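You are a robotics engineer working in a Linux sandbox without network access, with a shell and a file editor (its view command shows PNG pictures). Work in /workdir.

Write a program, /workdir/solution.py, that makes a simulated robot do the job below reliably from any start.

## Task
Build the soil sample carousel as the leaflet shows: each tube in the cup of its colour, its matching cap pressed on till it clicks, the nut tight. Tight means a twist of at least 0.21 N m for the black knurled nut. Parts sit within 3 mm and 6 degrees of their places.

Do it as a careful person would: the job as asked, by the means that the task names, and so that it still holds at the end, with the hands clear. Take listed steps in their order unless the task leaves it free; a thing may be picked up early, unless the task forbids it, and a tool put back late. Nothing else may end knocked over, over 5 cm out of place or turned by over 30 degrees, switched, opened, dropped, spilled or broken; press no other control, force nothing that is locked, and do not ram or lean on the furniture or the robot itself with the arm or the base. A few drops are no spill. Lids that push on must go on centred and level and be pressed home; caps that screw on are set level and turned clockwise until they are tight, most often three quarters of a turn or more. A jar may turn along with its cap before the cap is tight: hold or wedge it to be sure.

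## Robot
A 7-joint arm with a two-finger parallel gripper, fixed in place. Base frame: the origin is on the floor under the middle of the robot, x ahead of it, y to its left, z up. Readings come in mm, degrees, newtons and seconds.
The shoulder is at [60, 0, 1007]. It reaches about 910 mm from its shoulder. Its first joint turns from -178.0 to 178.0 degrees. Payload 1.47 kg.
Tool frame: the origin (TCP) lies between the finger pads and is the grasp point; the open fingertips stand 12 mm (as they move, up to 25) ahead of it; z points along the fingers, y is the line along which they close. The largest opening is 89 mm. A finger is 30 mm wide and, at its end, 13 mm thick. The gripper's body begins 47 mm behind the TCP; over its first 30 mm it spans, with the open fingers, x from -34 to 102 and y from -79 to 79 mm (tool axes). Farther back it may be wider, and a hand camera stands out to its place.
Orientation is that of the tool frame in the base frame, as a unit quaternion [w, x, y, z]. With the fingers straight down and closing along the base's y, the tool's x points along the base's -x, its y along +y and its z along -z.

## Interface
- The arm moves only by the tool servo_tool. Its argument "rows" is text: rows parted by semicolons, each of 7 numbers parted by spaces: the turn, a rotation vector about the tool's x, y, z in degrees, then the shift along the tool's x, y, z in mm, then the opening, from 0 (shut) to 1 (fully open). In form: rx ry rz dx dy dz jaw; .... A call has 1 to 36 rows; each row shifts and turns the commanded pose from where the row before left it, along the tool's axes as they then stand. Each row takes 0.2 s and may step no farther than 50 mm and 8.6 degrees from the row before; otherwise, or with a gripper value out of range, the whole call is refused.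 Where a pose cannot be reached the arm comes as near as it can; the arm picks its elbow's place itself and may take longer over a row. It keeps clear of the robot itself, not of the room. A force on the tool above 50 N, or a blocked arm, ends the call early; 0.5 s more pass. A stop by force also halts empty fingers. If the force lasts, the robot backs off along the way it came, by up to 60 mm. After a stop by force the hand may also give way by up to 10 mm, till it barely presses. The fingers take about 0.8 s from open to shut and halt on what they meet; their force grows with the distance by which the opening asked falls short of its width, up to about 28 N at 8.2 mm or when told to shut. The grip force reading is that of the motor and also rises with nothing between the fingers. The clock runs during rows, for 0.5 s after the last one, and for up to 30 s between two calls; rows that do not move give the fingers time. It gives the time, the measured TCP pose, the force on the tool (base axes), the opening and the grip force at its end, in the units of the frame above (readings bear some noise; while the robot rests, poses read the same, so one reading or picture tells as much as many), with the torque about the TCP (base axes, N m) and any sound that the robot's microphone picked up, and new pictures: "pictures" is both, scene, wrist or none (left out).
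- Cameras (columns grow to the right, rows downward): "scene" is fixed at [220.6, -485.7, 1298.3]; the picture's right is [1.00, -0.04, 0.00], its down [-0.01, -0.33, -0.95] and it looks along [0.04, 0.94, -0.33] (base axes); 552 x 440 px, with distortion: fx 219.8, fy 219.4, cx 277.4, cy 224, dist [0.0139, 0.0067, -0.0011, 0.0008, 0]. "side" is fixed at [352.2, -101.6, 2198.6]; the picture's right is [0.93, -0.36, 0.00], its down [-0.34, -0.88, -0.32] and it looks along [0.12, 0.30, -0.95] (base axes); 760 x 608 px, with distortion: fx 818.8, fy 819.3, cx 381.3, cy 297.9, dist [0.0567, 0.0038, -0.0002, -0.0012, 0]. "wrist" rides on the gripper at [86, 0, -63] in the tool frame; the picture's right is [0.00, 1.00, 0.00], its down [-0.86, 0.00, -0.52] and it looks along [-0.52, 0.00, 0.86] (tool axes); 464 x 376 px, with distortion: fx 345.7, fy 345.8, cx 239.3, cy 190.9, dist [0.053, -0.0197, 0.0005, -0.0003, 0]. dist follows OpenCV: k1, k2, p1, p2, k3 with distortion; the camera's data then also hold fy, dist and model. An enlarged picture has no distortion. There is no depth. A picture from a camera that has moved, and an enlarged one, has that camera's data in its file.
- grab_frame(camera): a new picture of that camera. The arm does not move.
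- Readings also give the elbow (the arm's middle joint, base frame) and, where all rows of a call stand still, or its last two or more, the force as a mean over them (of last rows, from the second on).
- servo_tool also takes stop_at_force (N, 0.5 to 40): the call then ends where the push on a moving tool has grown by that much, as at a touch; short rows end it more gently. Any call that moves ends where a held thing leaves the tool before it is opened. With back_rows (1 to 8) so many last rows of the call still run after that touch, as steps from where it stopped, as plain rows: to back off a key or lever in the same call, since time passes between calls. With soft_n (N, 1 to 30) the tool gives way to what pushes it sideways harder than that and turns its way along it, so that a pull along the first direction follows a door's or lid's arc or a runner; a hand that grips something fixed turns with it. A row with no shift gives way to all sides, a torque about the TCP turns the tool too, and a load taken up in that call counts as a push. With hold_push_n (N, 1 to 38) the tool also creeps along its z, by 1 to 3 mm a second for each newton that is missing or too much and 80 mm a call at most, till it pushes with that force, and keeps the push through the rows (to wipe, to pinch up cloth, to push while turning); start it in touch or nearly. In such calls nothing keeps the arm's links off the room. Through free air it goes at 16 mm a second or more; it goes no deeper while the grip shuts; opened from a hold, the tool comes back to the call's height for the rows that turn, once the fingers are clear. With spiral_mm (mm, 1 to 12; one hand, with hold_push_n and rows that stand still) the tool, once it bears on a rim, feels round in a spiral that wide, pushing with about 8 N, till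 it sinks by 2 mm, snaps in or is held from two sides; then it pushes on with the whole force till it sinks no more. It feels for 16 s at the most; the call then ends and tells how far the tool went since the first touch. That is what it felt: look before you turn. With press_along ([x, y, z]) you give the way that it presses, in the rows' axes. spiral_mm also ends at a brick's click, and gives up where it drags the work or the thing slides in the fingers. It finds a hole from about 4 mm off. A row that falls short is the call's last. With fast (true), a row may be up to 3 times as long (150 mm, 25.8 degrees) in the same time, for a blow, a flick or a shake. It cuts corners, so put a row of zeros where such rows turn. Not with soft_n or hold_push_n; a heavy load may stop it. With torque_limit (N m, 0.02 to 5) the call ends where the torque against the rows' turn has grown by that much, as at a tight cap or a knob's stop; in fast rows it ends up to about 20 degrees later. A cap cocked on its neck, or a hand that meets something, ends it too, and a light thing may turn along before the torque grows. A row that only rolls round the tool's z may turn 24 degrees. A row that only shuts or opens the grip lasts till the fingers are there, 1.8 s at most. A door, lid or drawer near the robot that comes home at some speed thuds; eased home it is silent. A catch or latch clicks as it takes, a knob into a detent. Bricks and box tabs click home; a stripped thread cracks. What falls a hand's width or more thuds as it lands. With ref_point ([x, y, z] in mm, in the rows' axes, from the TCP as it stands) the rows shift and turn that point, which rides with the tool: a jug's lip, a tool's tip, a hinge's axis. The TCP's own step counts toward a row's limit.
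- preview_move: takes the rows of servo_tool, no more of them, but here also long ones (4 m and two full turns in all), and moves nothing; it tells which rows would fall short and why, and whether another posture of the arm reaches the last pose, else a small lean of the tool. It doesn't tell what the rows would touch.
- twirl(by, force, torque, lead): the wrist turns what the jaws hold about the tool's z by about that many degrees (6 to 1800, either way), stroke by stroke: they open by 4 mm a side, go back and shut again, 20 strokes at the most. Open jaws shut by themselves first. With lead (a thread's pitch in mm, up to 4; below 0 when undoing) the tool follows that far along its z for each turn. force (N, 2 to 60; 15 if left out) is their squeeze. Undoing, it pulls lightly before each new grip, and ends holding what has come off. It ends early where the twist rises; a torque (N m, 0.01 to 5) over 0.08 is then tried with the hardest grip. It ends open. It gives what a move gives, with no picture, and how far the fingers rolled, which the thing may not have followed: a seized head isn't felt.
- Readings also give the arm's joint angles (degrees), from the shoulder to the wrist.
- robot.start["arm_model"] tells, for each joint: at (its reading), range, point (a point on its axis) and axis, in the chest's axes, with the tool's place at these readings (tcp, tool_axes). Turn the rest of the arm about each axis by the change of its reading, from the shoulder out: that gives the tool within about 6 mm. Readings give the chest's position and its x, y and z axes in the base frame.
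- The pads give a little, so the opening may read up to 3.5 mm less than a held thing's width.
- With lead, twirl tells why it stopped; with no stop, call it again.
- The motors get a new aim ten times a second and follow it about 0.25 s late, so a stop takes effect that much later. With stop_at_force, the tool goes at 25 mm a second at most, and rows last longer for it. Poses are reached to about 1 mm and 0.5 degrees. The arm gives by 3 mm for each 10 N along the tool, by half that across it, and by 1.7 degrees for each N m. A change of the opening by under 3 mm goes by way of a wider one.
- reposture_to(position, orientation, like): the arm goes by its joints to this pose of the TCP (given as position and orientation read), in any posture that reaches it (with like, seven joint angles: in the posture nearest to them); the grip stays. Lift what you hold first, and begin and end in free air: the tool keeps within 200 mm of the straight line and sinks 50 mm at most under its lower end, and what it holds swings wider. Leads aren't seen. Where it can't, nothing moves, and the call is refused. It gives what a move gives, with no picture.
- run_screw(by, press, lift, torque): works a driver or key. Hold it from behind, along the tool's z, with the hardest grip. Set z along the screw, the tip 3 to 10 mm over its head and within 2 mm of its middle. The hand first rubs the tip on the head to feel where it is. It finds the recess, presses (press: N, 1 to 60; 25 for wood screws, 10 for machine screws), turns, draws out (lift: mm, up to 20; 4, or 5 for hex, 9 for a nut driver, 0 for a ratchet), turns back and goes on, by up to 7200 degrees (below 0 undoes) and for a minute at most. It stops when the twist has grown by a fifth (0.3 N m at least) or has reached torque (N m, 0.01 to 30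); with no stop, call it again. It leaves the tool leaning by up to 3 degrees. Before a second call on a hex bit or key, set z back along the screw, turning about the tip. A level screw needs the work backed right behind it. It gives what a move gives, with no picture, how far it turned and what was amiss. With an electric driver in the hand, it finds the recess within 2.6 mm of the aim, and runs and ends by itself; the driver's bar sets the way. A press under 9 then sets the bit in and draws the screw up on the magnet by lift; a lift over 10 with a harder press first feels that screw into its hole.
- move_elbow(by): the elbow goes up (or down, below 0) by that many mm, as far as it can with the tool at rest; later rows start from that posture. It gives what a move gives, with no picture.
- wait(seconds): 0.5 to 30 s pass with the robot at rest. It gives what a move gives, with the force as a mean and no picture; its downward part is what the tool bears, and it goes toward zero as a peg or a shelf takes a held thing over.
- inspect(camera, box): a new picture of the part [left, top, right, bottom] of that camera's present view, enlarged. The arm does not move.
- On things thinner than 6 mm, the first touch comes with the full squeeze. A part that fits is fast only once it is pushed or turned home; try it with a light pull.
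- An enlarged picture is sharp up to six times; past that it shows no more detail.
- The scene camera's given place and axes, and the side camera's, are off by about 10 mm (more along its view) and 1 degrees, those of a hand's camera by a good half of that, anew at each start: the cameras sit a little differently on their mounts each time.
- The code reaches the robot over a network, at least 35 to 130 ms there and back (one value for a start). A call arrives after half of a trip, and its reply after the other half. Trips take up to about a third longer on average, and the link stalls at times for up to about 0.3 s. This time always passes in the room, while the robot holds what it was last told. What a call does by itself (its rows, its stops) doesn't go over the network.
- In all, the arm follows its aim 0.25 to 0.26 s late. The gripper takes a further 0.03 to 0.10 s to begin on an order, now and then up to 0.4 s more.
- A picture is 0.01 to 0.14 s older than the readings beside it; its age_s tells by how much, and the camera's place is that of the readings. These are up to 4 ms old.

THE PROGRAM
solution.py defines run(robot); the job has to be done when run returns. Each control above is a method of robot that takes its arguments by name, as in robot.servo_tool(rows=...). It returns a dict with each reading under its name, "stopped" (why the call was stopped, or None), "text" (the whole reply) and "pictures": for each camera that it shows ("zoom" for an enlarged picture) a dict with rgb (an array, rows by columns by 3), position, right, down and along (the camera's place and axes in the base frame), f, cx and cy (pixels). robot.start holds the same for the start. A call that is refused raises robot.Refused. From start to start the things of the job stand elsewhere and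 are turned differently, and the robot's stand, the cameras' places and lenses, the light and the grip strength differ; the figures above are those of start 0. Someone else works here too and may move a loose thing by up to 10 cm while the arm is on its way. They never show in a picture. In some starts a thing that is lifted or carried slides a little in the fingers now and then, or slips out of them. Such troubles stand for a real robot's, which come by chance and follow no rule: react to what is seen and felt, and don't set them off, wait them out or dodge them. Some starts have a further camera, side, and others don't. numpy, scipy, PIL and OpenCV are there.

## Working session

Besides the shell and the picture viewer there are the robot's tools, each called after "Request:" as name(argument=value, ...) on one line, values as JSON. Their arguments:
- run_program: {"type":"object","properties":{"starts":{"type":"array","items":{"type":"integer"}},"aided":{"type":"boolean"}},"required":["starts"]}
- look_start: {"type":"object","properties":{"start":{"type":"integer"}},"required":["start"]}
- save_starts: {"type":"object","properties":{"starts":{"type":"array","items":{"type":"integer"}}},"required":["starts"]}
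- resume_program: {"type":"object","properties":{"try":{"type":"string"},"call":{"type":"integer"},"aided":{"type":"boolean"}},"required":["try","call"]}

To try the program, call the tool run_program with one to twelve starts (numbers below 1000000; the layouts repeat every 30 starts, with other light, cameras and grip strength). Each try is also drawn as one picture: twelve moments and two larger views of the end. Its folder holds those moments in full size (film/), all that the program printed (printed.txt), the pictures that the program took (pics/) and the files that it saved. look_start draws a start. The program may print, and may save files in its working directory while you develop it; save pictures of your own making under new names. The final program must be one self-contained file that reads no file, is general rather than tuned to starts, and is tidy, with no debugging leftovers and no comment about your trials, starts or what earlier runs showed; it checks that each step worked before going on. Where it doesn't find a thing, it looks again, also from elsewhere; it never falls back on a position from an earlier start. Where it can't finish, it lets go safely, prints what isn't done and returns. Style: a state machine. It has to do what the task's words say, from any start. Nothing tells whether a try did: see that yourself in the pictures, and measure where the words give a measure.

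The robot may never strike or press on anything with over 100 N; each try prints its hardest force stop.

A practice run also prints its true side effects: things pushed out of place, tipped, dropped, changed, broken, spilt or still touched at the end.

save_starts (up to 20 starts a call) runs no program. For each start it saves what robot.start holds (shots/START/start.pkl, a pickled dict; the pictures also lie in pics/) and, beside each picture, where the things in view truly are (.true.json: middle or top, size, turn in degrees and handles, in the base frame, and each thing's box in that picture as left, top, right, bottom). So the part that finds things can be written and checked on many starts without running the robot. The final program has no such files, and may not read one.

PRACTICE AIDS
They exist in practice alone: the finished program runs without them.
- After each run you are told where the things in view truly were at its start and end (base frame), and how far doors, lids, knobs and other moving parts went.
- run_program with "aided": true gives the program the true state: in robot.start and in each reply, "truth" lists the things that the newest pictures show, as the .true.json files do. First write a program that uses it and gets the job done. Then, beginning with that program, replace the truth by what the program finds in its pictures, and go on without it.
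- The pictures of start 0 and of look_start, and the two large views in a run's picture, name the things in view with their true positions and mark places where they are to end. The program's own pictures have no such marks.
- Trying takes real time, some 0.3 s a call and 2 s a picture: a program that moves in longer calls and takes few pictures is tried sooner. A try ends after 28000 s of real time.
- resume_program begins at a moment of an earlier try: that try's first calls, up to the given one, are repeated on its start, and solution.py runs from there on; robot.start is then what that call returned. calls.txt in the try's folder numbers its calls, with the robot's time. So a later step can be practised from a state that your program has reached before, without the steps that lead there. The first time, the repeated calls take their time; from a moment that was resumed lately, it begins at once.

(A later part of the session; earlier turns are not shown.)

```bash
cd /workdir && cat dev/g_job.py
```

```text
# ---------------------------------------------------------------------------------------------
# The job
# ---------------------------------------------------------------------------------------------

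NUT_TWIST = 0.27        # N m, a safe way above the 0.21 that is asked for
THREAD_PITCH = 1.25
THREAD_LENGTH = 8.0
MOST_SETBACKS = 40
MOST_TRIPS = 15         # to one part
MOST_SWEEPS = 7

# Arcs of views: azimuths, the camera's distance and height from the shoulder, heading, tilt.
SWEEPS = [[(range(-65, 100, 20), 500, 180, 100, -5), (range(100, -51, -25), 600, 275, 180, -50)],
          [(range(125, -50, -20), 540, 180, 265, -5), (range(-75, 130, 25), 400, 190, 180, -31)]]

# Views of the base: heading against its azimuth, tilt, and the TCP's height over the spindle.
CALIBRATION = [(45, 0, 60), (70, 20, 90), (110, -30, 80), (135, 0, 60), (180, -38, 90), (180, 15, 150),
               (225, 0, 60), (250, -30, 130), (290, 20, 90), (315, 0, 60)]


class State(Enum):
    SURVEY = auto()
    CALIBRATE = auto()
    TAKE_STOCK = auto()
    CHOOSE = auto()
    SEARCH = auto()
    APPROACH = auto()
    GRASP = auto()
    SET_DOWN = auto()
    CARRY = auto()
    ALIGN = auto()
    INSERT = auto()
    TIGHTEN = auto()
    RELEASE = auto()
    CHECK = auto()
    RECOVER = auto()
    FINISH = auto()
    ABANDON = auto()
    END = auto()


class Job:
    """Each state is the method of its name, and gives the next state."""

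    def __init__(self, robot):
        self.robot, self.arm = robot, Arm(robot)
        self.camera = Camera(robot.start["pictures"]["wrist"], self.arm.measured)
        self.scene = Scene(self.arm.shoulder)
        self.planner = Planner(self.arm, self.scene)
        self.sweeps, self.views, self.depths = 0, [], []
        self.calibrated, self.setbacks = False, 0
        self.part = self.errand = self.berth = None
        self.holding = False

    def run(self):
        state = State.SURVEY
        while state is not State.END:
            try:
                state = getattr(self, state.name.lower())()
            except (Trouble, self.robot.Refused) as trouble:
                print(f"{state.name.lower()}: {trouble}")
                state = State.RECOVER
            except GiveUp as reason:
                print(f"giving up: {reason}")
                state = State.ABANDON

    # -- helpers ----------------------------------------------------------------------------

    def look(self):
        self.arm.settle()
        picture = self.robot.inspect(camera="wrist", box=self.camera.box)["pictures"]["zoom"]
        return View(picture, self.camera, self.arm.measured, self.arm.opening)

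    def cloud(self):
        return np.vstack([apply(view.pose, points) for view, points in self.depths])

    def gripping(self):
        return self.arm.jaw == 0 and -5 < self.arm.opening - self.part.shape.grip_width < 3

    def loosen(self):
        self.arm.set_opening(self.part.shape.grip_width + GRIP_PLAY)
        self.holding = False

    def ensure(self, arrived=True):
        """After a move: the load has to be there still, and the hand where it was sent."""
        if self.holding and not self.gripping():
            self.holding = False
            self.part.lose(self.arm.measured[:3, 3])
            raise Trouble(f"the {self.part.name} slipped out of the fingers")
        if not arrived:
            raise Trouble(f"a move ended early ({self.arm.reply['stopped']})")

    def travel(self, goal):
        load = (self.part, self.errand.hold) if self.holding else ()
        up, across, down = self.planner.route(goal, self.arm.opening, *load)
        for leg, move in ((up, self.arm.follow), (across, self.arm.glide), (down, self.arm.follow)):
            if norm(np.ptp([*map(tool_frame, leg), self.arm.aim], axis=0).ravel()) > 0.01:
                arrived = move(leg)
                if not arrived and "force" in (self.arm.reply["stopped"] or ""):
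                    self.planner.headroom = 44.0
                self.ensure(arrived)

    def rise(self, height):
        """Goes straight up, as far towards a height as the arm reaches."""
        goals = [raised(self.arm.hand, by) for by in np.linspace(max(height - self.arm.hand[2], 0), 0, 8)]
        self.arm.line(next((goal for goal in goals if self.arm.ease(goal) > -4), goals[-1]))
        self.ensure(not self.arm.reply["stopped"])

    def get_clear(self):
        near = norm(self.arm.hand[:2] - self.scene.spindle) < 70
        self.rise(self.scene.table + (SPINDLE_TIP + 100 if near else 170))

    def look_about(self, point, distance, count):
        views = []
        for hand in self.planner.vantages(self.camera, point, distance, count):
            self.travel(hand)
            views.append(self.look())
        return views

    def see_hold(self, view):
        """Fits the part between the fingers, which centre it; False if it does not show there."""
        self.ensure()
        shape, hold = self.part.shape, self.errand.hold
        axis, closing = view.tool[:3, :3] @ hold[:3, 2], view.tool[:3, 1]
        axes = np.stack([np.cross(closing, axis), closing, axis], 1)

        def fit(start, slack, reaches):
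            return judge(shape, adjust(shape, view.tool @ start, [view], slack, axes=axes, reaches=reaches), [view])

        sighting = fit(hold, (1, 0.1, 0.3, 0, 0.5, 2), (1.5, 1, 0.7))
        starts = [hold] if sighting.edges > 0.85 else slid_holds(shape, hold, view)
        slid = max((fit(start, (5, 0.3, 5, 0, 8, 8), (4, 2, 1, 0.7)) for start in starts), key=lambda s: s.edges)
        far = norm(shape.middle(slid.pose) - shape.middle(sighting.pose)) > 2.5 or slid.pose[:3, 2] @ axis < 0.996
        sighting = slid if far and slid.edges > sighting.edges + 0.04 else sighting
        if not sighting.good:
            return False
        marked, clearness = turn_to_mark(shape, sighting.pose, [view]) if shape.symmetry > 1 else (None, 0)
        self.errand.hold = np.linalg.inv(view.tool) @ (marked if clearness > 1.5 else sighting.pose)
        return True

    def see_fitted(self, part, views, others):
        """Fits a part about its place on the carousel."""
        height = 0.2 if part.fitted else 1.5
        slack = (0.4, 0.4, height, 0, 0, 3) if part.on_spindle else (2, 2, height, 1, 1, 0)
        pose = adjust(part.shape, self.scene.place_of(part), views, slack, others, reaches=(3, 2, 1, 0.7))
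        return judge(part.shape, pose, views, others)

    def nearest_berth(self, heading, place=None):
        hands = self.planner.berths(self.part, self.errand.hold, place)
        return hands[abs(wrap(hands[:, 3] - heading)).argmin()]

    def height_left(self):
        """How far the held part is above where it is to be let go."""
        return self.arm.measured[2, 3] - self.berth[2]

    # -- states -----------------------------------------------------------------------------

    def survey(self):
        """Takes pairs of pictures all over the table."""
        if self.sweeps == MOST_SWEEPS:
            raise GiveUp("a part cannot be found or taken")
        arm, arcs = self.arm, SWEEPS[self.sweeps % len(SWEEPS)]
        hands = [self.camera.hand_at(arm.shoulder + reach * towards(azimuth) + height * UP, azimuth + heading, tilt)
                 for azimuths, reach, height, heading, tilt in arcs for azimuth in azimuths]
        self.sweeps, self.views, self.depths = self.sweeps + 1, [], []
        arm.set_opening(FULL_OPENING)
        if self.calibrated:
            azimuth = bearing(arm.hand[:3] - arm.shoulder)
            self.travel(np.r_[arm.shoulder + 450 * towards(azimuth) + 120 * UP, azimuth + 180, 0])
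        for hand in hands:
            with suppress(self.robot.Refused):
                self.ensure(arm.swing(hand))
                first = self.look()
                self.ensure(arm.line(np.r_[hand[:3] + 60 * tool_axes(hand)[:, 1], hand[3:]]))
                self.views += [first, self.look()]
                self.depths.append((first, depth_points(*self.views[-2:])))
        if not self.views:
            raise Trouble("no point of view can be reached")
        return State.TAKE_STOCK if self.calibrated else State.CALIBRATE

    def calibrate(self):
        """Finds the base, and looks at it from all sides to learn how the camera sits."""
        scene, mount = self.scene, self.camera.mount
        scene.find_base(self.views[::2], self.cloud())
        if scene.base.pose is None:
            return State.SURVEY
        scene.map_clutter(self.cloud(), self.views)
        tip, views = apply(scene.base.pose, SPINDLE_TIP * UP), []
        for heading, tilt, height in CALIBRATION:
            heading += bearing(tip - scene.shoulder)
            hand = self.camera.hand_facing(tip - 70 * UP, (height + 140) / np.cos(np.radians(tilt + 31)), heading, tilt)
            hand = np.r_[tip + height * UP, heading, 0] if tilt == 0 else hand
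            if self.planner.is_free(hand, FULL_OPENING):
                self.travel(hand)
                views.append(self.look())
        sighting = scene.calibrate(views + showing(self.views[::2], scene.base.pose[:3, 3]))
        if sighting.edges < 0.65 or sighting.mark < 0.5:
            print("the base does not show clearly")
            self.camera.mount = mount
            self.rise(self.arm.shoulder[2] + 120)
            return State.SURVEY
        scene.learn_ground(self.views)
        self.calibrated = True
        return State.TAKE_STOCK

    def take_stock(self):
        """Finds the loose parts, the clutter and the bare table in the survey."""
        scene = self.scene
        scene.review(self.views)
        for part in sorted(scene.loose, key=lambda part: (part.kind == "tube", -part.shape.radius)):
            if part.pose is None:
                scene.find(part, self.views)
                part.searches += 1
        scene.map_clutter(self.cloud(), self.views)
        scene.map_table(self.views)
        return State.CHOOSE

    def choose(self):
        """Has lost parts sought, those that are not yet needed only twice; then plans an errand."""
        loose = self.scene.loose
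        if not loose:
            return State.FINISH
        for self.part in loose:
            if self.part.pose is None and self.part.searches == 0:
                return State.SEARCH
        if any(part.pose is None and (part.searches < 2 or part is loose[0]) for part in loose):
            return State.SURVEY
        self.part = loose[0]
        place = self.scene.place_of(self.part)
        if self.part.kind not in ("cap", "nut") and seated(self.part.shape, self.part.pose, place):
            self.part.fitted = True
            return State.CHOOSE
        self.errand = self.planner.next_errand()
        if self.errand is None:
            print(f"there is no way to go on with the {self.part.name}")
            for part in loose:
                part.pose = None
            return State.SURVEY
        self.part = self.errand.part
        self.part.trips += 1
        if self.part.trips > MOST_TRIPS:
            raise GiveUp(f"the {self.part.name} has been tried too often")
        return State.APPROACH

    def search(self):
        """Looks about where a part was last, and sees whether its neighbours are still there."""
        scene, part = self.scene, self.part
        self.arm.set_opening(FULL_OPENING)
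        near = norm(part.last_seen[:2] - scene.spindle) < 100
        views = self.look_about(np.r_[part.last_seen[:2], scene.table + (70 if near else 20)], 340, 3 + near)
        part.searches = 1
        scene.review(views)
        for lost in scene.loose:
            if lost.pose is None:
                scene.find(lost, views)
        return State.CHOOSE

    def approach(self):
        """Hovers over the part and sees whether it and its neighbours are still there."""
        errand, part = self.errand, self.part
        part.failed_grasps.append(errand.pick)
        self.arm.set_opening(errand.opening)
        self.travel(errand.hover)
        view, before = self.look(), part.pose
        sighting = self.scene.sight(part, before, [view])
        turned = abs(wrap(yaw_of(before) - yaw_of(sighting.pose))) * (part.shape.symmetry > 0)
        changed = (turned > 6 or norm(sighting.pose[:3, 3] - before[:3, 3]) > 4
                   or sighting.pose[:3, 2] @ before[:3, 2] < 0.997)
        if not sighting.good or (changed and sighting.edges < 0.8):
            part.lose()
            raise Trouble(f"the {part.name} is not where it was")
        part.failed_grasps.pop()
        part.pose = sighting.pose
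        self.scene.review([view])
        if changed or any(other.pose is None and other.searches == 0 for other in self.scene.loose):
            return State.CHOOSE
        errand.pick[:3] += part.shape.middle(part.pose) - part.shape.middle(before)
        return State.GRASP

    def grasp(self):
        """Feels its way down to the part, grips it and lifts it."""
        arm, errand, part = self.arm, self.errand, self.part
        self.ensure(arm.line(errand.hover))
        arm.feel(errand.pick, 4)
        reached = norm(arm.measured[:3, 3] - errand.pick[:3]) < 2.8
        if reached:
            arm.set_opening(0)
        if not self.gripping():
            part.failed_grasps.append(errand.pick)
            part.lose()
            arm.set_opening(errand.opening)
            arm.line(errand.hover)
            raise Trouble(f"the fingers did not {'close on' if reached else 'get down to'} the {part.name}")
        errand.hold = centred(np.linalg.inv(arm.measured) @ part.pose)
        self.holding = True
        if part.kind in ("cap", "nut") and errand.fitting and self.scene.over_place(part):
            self.berth = self.nearest_berth(errand.pick[3], frame(
                np.r_[part.pose[:2, 3], self.scene.place_of(part)[2, 3]]))
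            return State.INSERT
        self.ensure(arm.line(errand.hover))
        return State.CARRY if errand.fitting else State.SET_DOWN

    def set_down(self):
        """Puts the part on a free spot of the table."""
        arm, errand, part = self.arm, self.errand, self.part
        errand.fitting = False
        if errand.spot is None and not self.planner.find_spot(errand):
            raise GiveUp(f"there is no free spot for the {part.name}")
        spot, errand.spot = errand.spot, None
        part.shunned.append((spot, 50))
        self.travel(raised(self.planner.setting_down(errand, spot, [errand.heading])[0], HOVER))
        seen = self.see_hold(self.look())
        hand = self.planner.setting_down(errand, spot, [errand.heading])[0]
        hand[4] = np.clip(hand[4], max(arm.hand[4] - 15, -74), arm.hand[4] + 15)
        hand = self.planner.grounded(hand, part, errand.hold)
        self.ensure(arm.line(raised(hand, HOVER - 10)))
        arm.feel(raised(hand, -4), 3)
        self.ensure()
        if arm.measured[2, 3] > hand[2] + (5 if seen else 25):
            raise Trouble("the spot is not free")
        part.shunned.pop()
        pose = tool_frame(hand) @ errand.hold
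        part.pose = levelled(pose)
        self.loosen()
        if not seen or pose[:3, 2] @ part.pose[:3, 2] < 0.99:
            part.lose()
        self.rise(hand[2] + HOVER)
        return State.CHOOSE

    def carry(self):
        """Brings the part low over the table to the carousel, and only there lifts it over its place."""
        part, hand, spindle = self.part, self.arm.hand, self.scene.spindle
        self.berth = self.planner.berth(part, self.errand.hold)
        distance = part.shape.radius + 130
        if norm(hand[:2] - spindle) > distance + 30:
            gate = np.r_[spindle + distance * unit(hand[:2] - spindle), hand[2], self.berth[3:]]
            if self.planner.is_free(gate, self.arm.opening, part, self.errand.hold):
                self.travel(gate)
        self.travel(raised(self.berth, part.entry))
        return State.ALIGN

    def align(self):
        """Sees how the part sits in the fingers and where its place truly is, and lines them up."""
        scene, part, view = self.scene, self.part, self.look()
        if not self.see_hold(view):
            raise Trouble(f"the {part.name} does not show well between the fingers")
        place = scene.place_of(part)
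        if not part.on_spindle:
            socket = scene.socket(part)
            sighting = self.see_fitted(socket, [view], [*scene.others(part, socket),
                                                        (part.shape, view.tool @ self.errand.hold)])
            if sighting.good and seated(socket.shape, sighting.pose, scene.place_of(socket)):
                socket.pose = sighting.pose
            mouth = socket.shape.height * UP if part.kind == "cap" else np.r_[part.seat[:2, 3], 0]
            place[:2, 3] = apply(socket.pose, mouth)[:2]
        planned, self.berth = self.berth, self.nearest_berth(self.berth[3], place)
        if abs(self.berth[4] - planned[4]) > 12 or abs(wrap(self.berth[3] - planned[3])) > 25:
            print(f"the {part.name} has turned in the fingers")
            self.get_clear()
            return State.SET_DOWN
        self.ensure(self.arm.line(raised(self.berth, self.part.entry - (30 if part.kind == "cap" else 8))))
        return State.INSERT

    def insert(self):
        """Lowers the part into its place, feeling for the way in if it catches."""
        arm, part = self.arm, self.part
        if part.kind == "nut":
            self.berth = raised(self.berth, THREAD_LENGTH)
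        lowest = self.scene.table + SPINDLE_TIP - PALM + 4
        bears = not part.on_spindle or self.berth[2] > lowest
        if not bears:
            self.berth[2] = lowest
        arm.heard = ""

        def down():
            self.ensure()
            return self.height_left() < 2.5

        arm.feel(raised(self.berth, -3 * bears), 4)
        if not down():
            arm.press(10 if part.kind == "cap" else 7, spiral_mm=3)
        if not down() and part.shape.symmetry:
            arm.press(6, turns=[1] * 6 + [-1] * 12 + [1] * 6)
        if not down() and "snap" not in arm.heard:
            raise Trouble(f"the {part.name} stops {self.height_left():.0f} mm short of its place")
        if part.kind == "cap":
            arm.feel(raised(arm.hand, -20), 6 if "snap" in arm.heard else 14)
        if not part.on_spindle:
            home = self.nearest_berth(self.berth[3])
            self.ensure(arm.line(np.r_[home[:2], arm.measured[2, 3] + 0.3, arm.hand[3:]]))
        return State.TIGHTEN if part.kind == "nut" else State.RELEASE

    def tighten(self):
        """Runs the nut down, watching it sink, and then measures the twist that it bears."""
        arm, nut, scene = self.arm, self.part, self.scene
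        place, hold = scene.place_of(nut), best_hold(nut.shape, 0, [0])
        height, heading = THREAD_LENGTH, self.berth[3]
        nut.lose(place[:3, 3])
        for turn_of_hand in range(6):
            self.loosen()
            view = self.look()
            pose = adjust(nut.shape, frame(height * UP) @ place, [view], (0.3, 0.3, 4, 0, 0, 0), scene.others())
            before, height = height, pose[2, 3] - place[2, 3]
            if not judge(nut.shape, pose, [view], scene.others()).good:
                raise Trouble("the nut is not on the spindle")
            if turn_of_hand and height > max(before - 0.7, 2):
                raise Trouble("the nut does not run down")
            self.ensure(arm.line(hands_for(hold, place[:3, 3] + max(height, 1.5) * UP, [heading])[0]))
            resists = arm.twirl(by=1080, force=15, torque=NUT_TWIST, lead=THREAD_PITCH)
            if resists and self.twist_borne() > 0.9 * NUT_TWIST:
                return State.RELEASE
        raise Trouble("the nut does not get tight")

    def twist_borne(self):
        """Turns on by single degrees with the hardest grip, till the twist is reached."""
        arm, twists = self.arm, [0.0, 0.0]
        arm.set_opening(0)
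        while self.gripping() and len(twists) < 18 and min(twists[-2:]) < NUT_TWIST:
            arm.run_rows([[0, 0, 1.0, 0, 0, 0]])
            twists.append(arm.reply["wrist_torque"][2])
        arm.aim = arm.measured
        return np.sort(twists)[-2:].mean()

    def release(self):
        self.loosen()
        self.part.lose(self.scene.place_of(self.part)[:3, 3])
        self.rise(self.scene.table + SPINDLE_TIP + 50)
        return State.CHECK

    def check(self):
        """Sees whether the part sits in its place, and the earlier ones still do."""
        scene, part = self.scene, self.part
        place, others = scene.place_of(part), scene.others(part)
        self.arm.set_opening(FULL_OPENING)
        views = [self.look()]
        for again in (True, False):
            sighting = self.see_fitted(part, views, others)
            if sighting.good and seated(part.shape, sighting.pose, place):
                part.pose, part.fitted = sighting.pose, True
                scene.review(views)
                return State.CHOOSE
            if again:
                views += self.look_about(part.shape.middle(place), 230, 2)
        raise Trouble(f"the {part.name} does not sit in its place")

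    def recover(self):
        """Gets clear; a part that is still held is tried again, or set down for a new grip."""
        self.setbacks += 1
        if self.setbacks > MOST_SETBACKS:
            raise GiveUp("too much has gone wrong")
        if self.part is None:
            self.rise(self.arm.shoulder[2] + 120)
            return State.SURVEY
        self.part.failures += 1
        if not self.holding and self.arm.opening < self.part.shape.grip_width + 5:
            self.loosen()
        self.get_clear()
        if not self.holding:
            return State.CHOOSE
        return State.CARRY if self.errand.fitting and self.part.failures % 2 else State.SET_DOWN

    def finish(self):
        self.rise(self.scene.table + 350)
        print("The carousel is built.")
        return State.END

    def abandon(self):
        """Puts down what is held, gets clear and tells what is left to do."""
        for step in (self.get_clear, self.set_down, self.let_go):
            with suppress(Trouble, GiveUp, self.robot.Refused):
                if self.holding:
                    step()
        if self.calibrated:
            with suppress(Trouble, self.robot.Refused):
                self.rise(self.scene.table + 350)
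        print("Not done:", ", ".join(part.name for part in self.scene.loose))
        return State.END

    def let_go(self):
        """Lowers the held part onto whatever is below it."""
        self.arm.feel(raised(self.arm.hand, self.scene.table - self.arm.hand[2]), 3)
        self.loosen()


def run(robot):
    Job(robot).run()
```

```bash
cd /workdir && cat dev/a_geom.py dev/b_arm.py
```

```text
"""Builds the soil sample carousel: a state machine over sight, planning and guarded moves.

Lengths are in mm, angles in degrees, forces in N, all in the base frame unless said otherwise.
A hand pose is (x, y, z, heading, tilt): the fingers close along a level line, the hand camera
looks towards the heading, and a positive tilt points the fingers towards the heading too.
"""
from contextlib import suppress
from dataclasses import dataclass, field
from enum import Enum, auto
from functools import cached_property
from itertools import chain, product

import cv2
import numpy as np
from scipy.ndimage import binary_fill_holes, gaussian_filter1d, label
from scipy.sparse.csgraph import connected_components
from scipy.spatial import cKDTree
from scipy.spatial.transform import Rotation

UP = np.array([0.0, 0.0, 1.0])


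class Trouble(Exception):
    """A step did not work out; it may be tried again."""


class GiveUp(Exception):
    """The job cannot be finished."""


# ---------------------------------------------------------------------------------------------
# Geometry
# ---------------------------------------------------------------------------------------------

def norm(v):
    return np.sqrt(dot(v, v))


def unit(v):
    return v / np.maximum(norm(v), 1e-9)[..., None]


def dot(a, b):
    return np.einsum("...i,...i->...", a, b)


def square_to(axis, v):
    """The part of a vector that is square to a unit axis."""
    return v - axis * dot(axis, v)[..., None]


def wrap(angle):
    return (angle + 180.0) % 360.0 - 180.0


def bearing(v):
    return np.degrees(np.arctan2(v[..., 1], v[..., 0]))


def towards(angle):
    """The level unit vector of a bearing."""
    a = np.radians(angle)
    return np.stack([np.cos(a), np.sin(a), np.zeros_like(a)], -1)


def turn(vector):
    return Rotation.from_rotvec(vector, degrees=True).as_matrix()


def frame(position=(0, 0, 0), rotation=np.eye(3)):
    """A 4 x 4 pose."""
    pose = np.eye(4)
    pose[:3, :3], pose[:3, 3] = rotation, position
    return pose


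def upright(position, yaw=0.0):
    return frame(position, turn(UP * yaw))


def apply(pose, points):
    return points @ pose[:3, :3].T + pose[:3, 3]


def yaw_of(pose):
    return float(bearing(pose[:3, 0]))


def lean_of(pose):
    """The angle between a part's axis and the vertical."""
    return float(np.degrees(np.arccos(np.clip(pose[2, 2], -1, 1))))


def tool_axes(hand):
    """Rotation matrices of hand poses."""
    hand = np.asarray(hand, float)
    ahead, tilt = towards(hand[..., 3]), np.radians(hand[..., 4])[..., None]
    x = -ahead * np.cos(tilt) - UP * np.sin(tilt)
    z = ahead * np.sin(tilt) - UP * np.cos(tilt)
    return np.stack([x, np.cross(z, x), z], -1)


def tool_frame(hand):
    return frame(hand[:3], tool_axes(hand))


def hand_of(pose):
    """The hand pose nearest to a tool frame."""
    heading = bearing(pose[:3, 1]) - 90.0
    tilt = np.degrees(np.arctan2(pose[:3, 2] @ towards(heading), -pose[2, 2]))
    return np.array([*pose[:3, 3], heading, tilt])


def levelled(pose):
    """A pose with its axis set exactly upright, level or upside down, whichever is nearest."""
    axis = pose[:3, 2]
    exact = UP * np.sign(axis[2]) if abs(axis[2]) > 0.7 else unit(axis * [1, 1, 0])
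    return frame(pose[:3, 3], Rotation.align_vectors([exact], [axis])[0].as_matrix() @ pose[:3, :3])


def raised(hand, by):
    return np.asarray(hand, float) + np.array([0, 0, by, 0, 0.0])


def between(start, goal, step, angle=7.5):
    """Hand poses along the straight way, the start left out."""
    change = goal - start
    count = int(max(norm(change[:3]) / step, norm(change[3:]) / angle)) + 1
    return start + change * np.linspace(0, 1, count + 1)[1:, None]


# ---------------------------------------------------------------------------------------------
# The arm
# ---------------------------------------------------------------------------------------------

FULL_OPENING = 89.0
UPPER_ARM = (293.0, 52.5)       # along the link, and across it
FOREARM = (342.5, 77.5)
WRIST = (247.0, 76.0)
HOP_ANGLE, HOP_LENGTH = 30.0, 170.0


def fingertip(opening):
    """How far the fingertips stand ahead of the TCP."""
    return float(np.interp(opening, [0, 26, 45, 65, 89], [24.4, 25.2, 23.6, 20.1, 12.0]))


def posture(hands, shoulder):
    """Joint angles with the elbow on top, the reach to spare, the wrist and the forearm's axis."""
    hands = np.asarray(hands, float)
    axes = tool_axes(hands)
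    z = axes[..., 2]
    knuckle = hands[..., :3] - WRIST[0] * z - shoulder
    upper, fore = np.hypot(*UPPER_ARM), np.hypot(*FOREARM)
    forearm = unit(knuckle * [1, 1, 0])
    for _ in range(8):
        across = unit(square_to(z, forearm))
        wrist = knuckle - WRIST[1] * across
        span = np.clip(norm(wrist), 60.0, upper + fore - 1e-6)
        slope = np.arctan2(norm(wrist[..., :2]), wrist[..., 2])
        lower = (slope + np.arccos((fore ** 2 + span ** 2 - upper ** 2) / (2 * fore * span))
                 + np.arctan2(FOREARM[1], FOREARM[0]))
        forearm = towards(bearing(wrist)) * np.sin(lower)[..., None] + UP * np.cos(lower)[..., None]
    higher = (slope - np.arccos((upper ** 2 + span ** 2 - fore ** 2) / (2 * upper * span))
              - np.arctan2(UPPER_ARM[1], UPPER_ARM[0]))

    def twist(a, b, axis):
        return np.arctan2(dot(np.cross(a, b), axis), dot(a, b))

    joints = np.stack([np.radians(bearing(wrist)), higher, 0 * higher, lower - higher,
                       twist(towards(bearing(wrist) + 90), np.cross(across, z), forearm),
                       np.arctan2(dot(forearm, across), dot(forearm, z)),
                       twist(across, axes[..., 0], z)], -1)
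    return np.degrees(joints), upper + fore - norm(wrist), wrist + shoulder, forearm


class Arm:
    """Moves the hand, and keeps track of its commanded pose and of what was heard."""

    def __init__(self, robot):
        self.robot, self.reply, self.heard = robot, robot.start, ""
        self.shoulder = (np.array(robot.start["chest position"])
                         + np.array(robot.start["arm_model"]["point"][1]))
        self.aim = self.measured
        self.jaw = min(self.opening / FULL_OPENING, 1.0)

    @property
    def measured(self):
        w, x, y, z = self.reply["orientation"]
        return frame(self.reply["position"], Rotation.from_quat([x, y, z, w]).as_matrix())

    @property
    def hand(self):
        return hand_of(self.aim)

    @property
    def opening(self):
        return self.reply["opening"]

    @property
    def joints(self):
        return np.array(self.reply["joint angles"])

    def ease(self, hands):
        """How well hand poses lie within reach and joint ranges; below zero they do not."""
        joints, spare, wrist, _ = posture(hands, self.shoulder)
        return np.minimum.reduce([spare - 5, 167 - abs(joints[..., 6]), 140 - abs(joints[..., 4]),
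                                  joints[..., 5] - 15, 160 - joints[..., 3],
                                  norm((wrist - self.shoulder)[..., :2]) - 170])

    def call(self, control, **arguments):
        self.reply = getattr(self.robot, control)(**arguments)
        self.heard += str(self.reply.get("heard") or "")
        return self.reply

    def settle(self):
        self.call("wait", seconds=0.5)

    def run_rows(self, rows, **guards):
        """Runs rows of turn and shift with the grip as it is; False if they ended early."""
        text = ";".join(" ".join("%.4f" % value for value in (*row, self.jaw)) for row in rows)
        reply = self.call("servo_tool", rows=text, **guards)
        return not reply["stopped"] and "out of reach" not in reply["text"]

    def follow(self, hands, **guards):
        """Goes through closely spaced hand poses; False if the move ended early."""
        for first in range(0, len(hands), 36):
            poses = [self.aim, *map(tool_frame, hands[first:first + 36])]
            steps = [np.linalg.inv(before) @ after for before, after in zip(poses, poses[1:])]
            rows = [[*Rotation.from_matrix(step[:3, :3]).as_rotvec(degrees=True), *step[:3, 3]]
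                    for step in steps]
            arrived = self.run_rows(rows, **guards)
            self.aim = poses[-1] if arrived else self.measured
            if not arrived:
                if "on the row's line" in self.reply["text"]:
                    way = unit(poses[-1][:3, 3] - poses[0][:3, 3])
                    self.aim = frame(poses[0][:3, 3] + way * dot(way, self.aim[:3, 3] - poses[0][:3, 3]),
                                     poses[-1][:3, :3])
                return False
        return True

    def line(self, goal, step=30.0, **guards):
        """Goes straight to a hand pose, turning the short way; False if it ended early."""
        start, goal = self.hand, np.array(goal, float)
        goal[3] = start[3] + wrap(goal[3] - start[3])
        return self.follow(between(start, goal, step), **guards)

    def feel(self, goal, force):
        """Goes gently towards a hand pose; True if it met nothing on the way."""
        return self.line(goal, 4.0, stop_at_force=force)

    def press(self, force, turns=(0, 0, 0), **spiral):
        """Pushes down, turning about the vertical or feeling round in a spiral."""
        down = -self.aim[2, :3]
        self.run_rows([[*(angle * down), 0, 0, 0] for angle in turns], hold_push_n=force,
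                      press_along=[float(v) for v in down], **spiral)
        self.aim = self.measured

    def swing(self, hand):
        """Goes by the joints to a pose in free air, with the elbow on top; False if it ended early."""
        x, y, z, w = Rotation.from_matrix(tool_axes(hand)).as_quat()
        stopped = self.call("reposture_to", position=[float(v) for v in hand[:3]],
                            orientation=[float(v) for v in (w, x, y, z)],
                            like=[float(v) for v in posture(hand, self.shoulder)[0]])["stopped"]
        self.aim = self.measured if stopped else tool_frame(hand)
        return not stopped

    def glide(self, hands):
        """Goes through poses in free air by the joints, in hops so short that it stays near them."""
        postures, joints = posture(hands, self.shoulder)[0], self.joints
        for index, hand in enumerate(hands):
            if (index + 1 < len(hands) and abs(postures[index + 1] - joints)[:6].max() < HOP_ANGLE
                    and norm(hands[index + 1, :3] - self.hand[:3]) < HOP_LENGTH):
                continue
            try:
                arrived, joints = self.swing(hand), postures[index]
            except self.robot.Refused:
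                arrived = self.line(hand)
            if not arrived:
                return False
        return True

    def twirl(self, **arguments):
        """Turns what is between the fingers and unwinds the wrist; True if the twist ended it."""
        wrist = self.joints[6]
        stopped = self.call("twirl", **arguments)["stopped"]
        self.run_rows([[0, 0, (wrist - self.joints[6]) / 16, 0, 0, 0]] * 16)
        self.aim = self.measured
        return bool(stopped)

    def set_opening(self, width):
        self.jaw = float(np.clip(width / FULL_OPENING, 0, 1))
        self.run_rows([[0] * 6])
```

```bash
cd /workdir && cat dev/e_scene.py
```

```text
# ---------------------------------------------------------------------------------------------
# The scene: where the things are, as far as the pictures tell
# ---------------------------------------------------------------------------------------------

CELL = 8.0


def showing(views, point):
    """The views that have a point in the picture and look down on it."""
    return [view for view in views if view.project(point)[1] and unit(view.eye - point)[2] > 0.4]


def seated(shape, pose, place):
    """Whether a part is where it belongs."""
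    turned = abs(wrap(yaw_of(pose) - yaw_of(place))) * (shape.symmetry > 0)
    off = shape.middle(pose) - shape.middle(place)
    return norm(off[:2]) < 3.5 and abs(off[2]) < 2 and turned < 5 and lean_of(pose) < 5


class Scene:
    def __init__(self, shoulder):
        self.shoulder = shoulder
        self.base = Thing("base", base_shape())
        self.parts = make_parts()
        self.clutter = np.zeros((0, 3))     # points of the things that are no part of the kit
        self.floor_space = np.zeros((0, 3))  # x, y and the distance to where the bare table ends

    @property
    def table(self):
        return self.base.pose[2, 3]

    @property
    def spindle(self):
        return self.base.pose[:2, 3]

    @property
    def loose(self):
        return [part for part in self.parts if not part.fitted]

    def named(self, name):
        return next(part for part in self.parts if part.name == name)

    def socket(self, part):
        """The part that a tube goes into, or that a cap goes onto."""
        return self.named("guide plate" if part.kind == "tube" else f"{part.shape.colour} tube")

    def place_of(self, part):
        return self.base.pose @ part.seat

    def others(self, *left_out):
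        return [(thing.shape, thing.pose) for thing in (self.base, *self.parts)
                if thing.pose is not None and thing not in left_out]

    def obstacles(self, *left_out):
        return np.vstack([self.clutter, *(apply(pose, shape.hull) for shape, pose in self.others(*left_out))])

    def carousel(self, before=None):
        """Points of the carousel as it will be in the end, or when it is a part's turn."""
        parts = self.parts[:self.parts.index(before)] if before else self.parts
        return np.vstack([apply(self.base.pose, self.base.shape.hull),
                          *(apply(self.place_of(part), part.shape.hull) for part in parts)])

    def over_base(self, points):
        return abs(apply(np.linalg.inv(self.base.pose), points)[..., :2]).max(-1) < 76

    def above_ground(self, shape, pose):
        """How far a part's lowest point is above the table, or above the base's plate."""
        above = apply(pose, shape.hull)[:, 2].min() - self.table
        return above - BASE_PLATE * (above > BASE_PLATE / 2 and self.over_base(shape.middle(pose)))

    def over_place(self, part):
        """Whether a part stands on the axis of its place."""
        off = part.shape.middle(part.pose) - part.shape.middle(self.place_of(part))
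        return norm(off[:2]) < 4 and off[2] > -3 and lean_of(part.pose) < 8

    def find_base(self, views, cloud):
        """Seeks the base under whatever stands about as high as its motor."""
        shape = self.base.shape
        cloud = cloud[norm(cloud[:, :2] - self.shoulder[:2]) > 250]
        counts, levels = np.histogram(cloud[:, 2], self.shoulder[2] + np.arange(-500, 0, 2.0))
        level = levels[gaussian_filter1d(counts * 1.0, 2).argmax()]
        tops = np.unique(np.rint(cloud[abs(cloud[:, 2] - level - 42) < 12, :2] / 6), axis=0) * 6
        grid = self.shoulder[:2] + np.mgrid[-720:721:5, -720:721:5].reshape(2, -1).T
        grid = grid[cKDTree(tops).query_ball_point(grid, 40, return_length=True) > 20]
        feet = np.c_[grid, np.full(len(grid), level - 6)]
        candidates = []
        for view in views:
            poses = resting_poses(shape, STANDING, feet[view.project(feet)[1]] + UP * shape.height / 2)
            candidates += [(merit, pose, view) for merit, pose in best_poses(shape, poses, [view], 2)]
        sightings = [judge(shape, adjust(shape, pose, [view], resting_slack(pose, 8)), [view])
                     for _, pose, view in sorted(candidates, key=lambda candidate: -candidate[0])[:6]]
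        best = max(sightings, key=lambda sighting: sighting.tally, default=None)
        self.base.pose = best.pose if best and best.good else None

    def base_in(self, view):
        """Where one picture shows the base, were the camera mounted as it is taken to be."""
        shape, pose = self.base.shape, self.base.pose
        shifts = np.mgrid[-30:31:3, -30:31:3, -12:13:6].reshape(3, -1).T
        poses = np.tile(pose, (len(shifts), 1, 1))
        poses[:, :3, 3] += shifts
        return adjust(shape, likeliest(shape, poses, [view]), [view], (8, 8, 8, 1, 1, 3))

    def calibrate(self, views):
        """Fits the base and the camera's mount to pictures from many sides; gives the support."""
        shape = self.base.shape
        pairs = [(view, self.base_in(view)) for view in views]
        pairs = [(view, pose) for view, pose in pairs if judge(shape, pose, [view]).good]
        if len(pairs) < 6:
            return Sighting(self.base.pose, 0, 0, 0)
        views, starts = map(list, zip(*pairs))
        pose = adjust(shape, self.base.pose, views, (20, 20, 20, 0, 0, 5), calibrate=True, starts=starts,
                      reaches=(1, 1.5, 1, 0.7, 0.7))
        sighting = judge(shape, pose, views)
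        self.base.pose, sighting.mark = turn_to_mark(shape, pose, views)
        return sighting

    def learn_ground(self, views):
        """Takes the table's colour, about the base, as the measure of all colours."""
        ring = np.vstack([around(r, self.table, 90, self.spindle)[0] for r in range(110, 230, 15)])
        samples = np.vstack([view.read(view.rgb, ring)[0][view.shows(ring, [])] for view in views]) * 1.0
        pale = samples[np.ptp(samples, axis=1) < 0.35 * samples.max(1)]
        views[0].camera.ground = np.median(pale / pale.mean(1, keepdims=True), axis=0) * np.median(pale)

    def sight(self, part, guess, views):
        """Fits a part that rests somewhere, and settles which end of it is which."""
        shape, others = part.shape, self.others(part)
        views = showing(views, shape.middle(guess))
        if not views:
            return Sighting(guess, 0, 0, 0)

        def fit(start, reaches):
            above, lying = self.above_ground(shape, start), abs(start[2, 2]) < 0.06
            flat = (lying or abs(start[2, 2]) > 0.998) and above < 3
            start = levelled(frame(-above * UP) @ start) if flat else start
            slack = resting_slack(start, 0.7 * lying if flat else 3)
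            pose = adjust(shape, start, views, slack, others, reaches=reaches)
            if flat and abs(pose[2, 2] - start[2, 2]) > 0.07:
                return fit(pose, reaches)
            return judge(shape, pose, views, others)

        sighting = fit(guess, (4, 3, 2, 1, 0.7))
        if sighting.edges < 0.75 and sighting.colour > 0.4:
            pose = likeliest(shape, propped_poses(shape, sighting.pose), views)
            pose = adjust(shape, pose, views, (8, 8, 4, 8, 8, 10), others, reaches=(4, 3, 2))
            loose = fit(pose, (1.5, 1, 0.7))
            if loose.edges > sighting.edges + 0.1 and apply(loose.pose, shape.hull)[:, 2].min() > self.table - 3:
                sighting = loose
        if INVERTED in shape.postures and sighting.merit > 1:
            flips = np.array([sighting.pose @ frame(UP * (shape.height + shift), np.diag([1.0, -1, -1]))
                              for shift in np.linspace(-0.4, 0.4, 25) * shape.height])
            sighting = max(sighting, fit(likeliest(shape, flips, views), (3, 2, 1, 0.7)),
                           key=lambda option: option.tally)
        if part.kind == "collar" and lean_of(sighting.pose) > 90:
            sighting.pose = sighting.pose @ frame(UP * shape.height, np.diag([1.0, -1, -1]))
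        if shape.symmetry > 1 and sighting.good:
            sighting.pose, sighting.mark = turn_to_mark(shape, sighting.pose, views, others)
        return sighting

    def vacant(self, part, poses):
        """The poses of a part that no other part is known to take."""
        taken = cKDTree(np.vstack([self.shoulder, *(
            apply(pose, np.vstack([shape.hull, shape.hull * [0.4, 0.4, 1]]))
            for shape, pose in self.others(part, self.base))]))
        for share in (0.15, 0.5):
            core = poses[:, :3, 3] + share * part.shape.height * poses[:, :3, 2]
            poses = poses[taken.query(core, distance_upper_bound=9)[0] > 9]
        return poses

    def resting(self, part, views, postures, levels=(0, BASE_PLATE)):
        """Poses at rest on some levels that have the part's colours in one of the pictures."""
        shape, found = part.shape, [np.zeros((0, 4, 4))]
        for view, level, posture in product(views[::1 + (len(views) > 8)], levels, postures):
            rest = shape.radius if posture == LYING else shape.height / 2
            places = coloured_places(shape, view, self.table + level + rest + 2)
            places = places[norm(places[:, :2] - self.shoulder[:2]) < 950]
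            places = places[self.over_base(places)] if level == BASE_PLATE else places
            poses = self.vacant(part, resting_poses(shape, posture, places))
            colour = pooled(colour_support, shape, poses, [view], 1)
            found.append(poses[np.argsort(-colour)[:min(250, (colour > 0.2).sum())]])
        return np.concatenate(found)

    def guesses(self, part, views):
        """Sets of poses at which a part may be, the likeliest first."""
        shape = part.shape
        yield self.resting(part, views, (STANDING, LYING) if part.kind == "tube" else (STANDING,))
        if part is self.loose[0]:
            heights = np.arange(0, SPINDLE_TIP - part.seat[2, 3], 3.0)
            yield resting_poses(shape, STANDING, shape.middle(self.place_of(part)) + np.outer(heights, UP))
        if part.kind != "tube" and LYING in shape.postures:
            yield self.resting(part, views, (LYING,))
        yield self.resting(part, views, shape.postures[:2], (20, 35, 50, 110, 140))

    def find(self, part, views):
        """Seeks a lost part all over some pictures; a pose off the ground needs better support."""
        best, found = 1.0, None
        for poses in self.guesses(part, views):
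            for _, pose in best_poses(part.shape, poses, views, 3):
                sighting = self.sight(part, pose, views)
                aloft = self.above_ground(part.shape, sighting.pose) > 3
                merit = sighting.merit - 0.2 * aloft
                if sighting.good and merit > best and (aloft or len(self.vacant(part, sighting.pose[None]))):
                    best, found = merit, sighting.pose
                if best > 1.7:
                    break
            if best > 1.55:
                break
        if found is not None:
            part.pose = found
            self.clutter = self.clutter[cKDTree(apply(found, part.shape.hull)).query(self.clutter)[0] > 12]

    def review(self, views):
        """Gives up for lost the parts that some pictures should show and do not.

        Those on the carousel are only asked for while nothing can be hiding them.
        """
        hidden = self.named("star").fitted or any(part.pose is None for part in self.parts)
        for part in self.parts:
            if part.pose is not None and not (part.fitted and (part.on_spindle or hidden)):
                seen = showing(views, part.shape.middle(part.pose))
                if judge(part.shape, part.pose, seen, self.others(part)).absent:
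                    print(f"the {part.name} is no longer where it was")
                    part.lose()

    def map_clutter(self, cloud, views):
        """Keeps, of the points above the table, the clumps that all views bear out and no part explains."""
        cloud = cloud[(cloud[:, 2] > self.table + 6) & (norm(cloud[:, :2] - self.shoulder[:2]) < 1150)]
        cloud = cloud[~self.over_base(cloud)]
        cloud = cloud[cKDTree(self.obstacles()[len(self.clutter):]).query(cloud)[0] > 12]
        cells, which, counts = np.unique(np.rint(cloud / CELL), axis=0, return_inverse=True, return_counts=True)
        points = np.stack([np.bincount(which.ravel(), axis) for axis in cloud.T], 1) / counts[:, None]
        points = points[counts >= 4]
        edges, inside = np.array([view.read(norm(view.directions), points) for view in views]).transpose(1, 0, 2)
        points = points[(inside * (edges < 0.15)).sum(0) <= 0.15 * inside.sum(0)]
        tree = cKDTree(points)
        _, clumps = connected_components(tree.sparse_distance_matrix(tree, 2 * CELL))
        self.clutter = points[np.bincount(clumps)[clumps] >= 20]

    def map_table(self, views):
        """Finds how far the table reaches about each point of it."""
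        steps = np.arange(-900, 901, CELL)
        grid = np.stack(np.meshgrid(self.shoulder[0] + steps, self.shoulder[1] + steps, [self.table]), -1)
        points = grid.reshape(-1, 3)
        seen, pale = np.zeros((2, len(points)))
        for view in views:
            colour, inside = view.read(cv2.GaussianBlur(view.rgb, (0, 0), 1.5) / view.camera.ground, points)
            inside[inside] = view.shows(points[inside], self.others())
            seen += inside
            pale += inside & (np.ptp(colour, axis=1) < 0.15 * colour.max(1)) & (colour.mean(1) > 0.5)
        bare = (pale >= 2) & (pale > 0.75 * seen)
        bare |= cKDTree(self.obstacles()[len(self.clutter):, :2]).query(points[:, :2])[0] < CELL
        bare = binary_fill_holes(bare.reshape(grid.shape[:2]))
        room = CELL * cv2.distanceTransform(np.uint8(bare), cv2.DIST_L2, 5)
        regions = label(room > 2 * CELL)[0].ravel()
        on_table = regions == regions[norm(points[:, :2] - self.spindle).argmin()]
        self.floor_space = np.c_[points[:, :2], room.ravel()][on_table]
```

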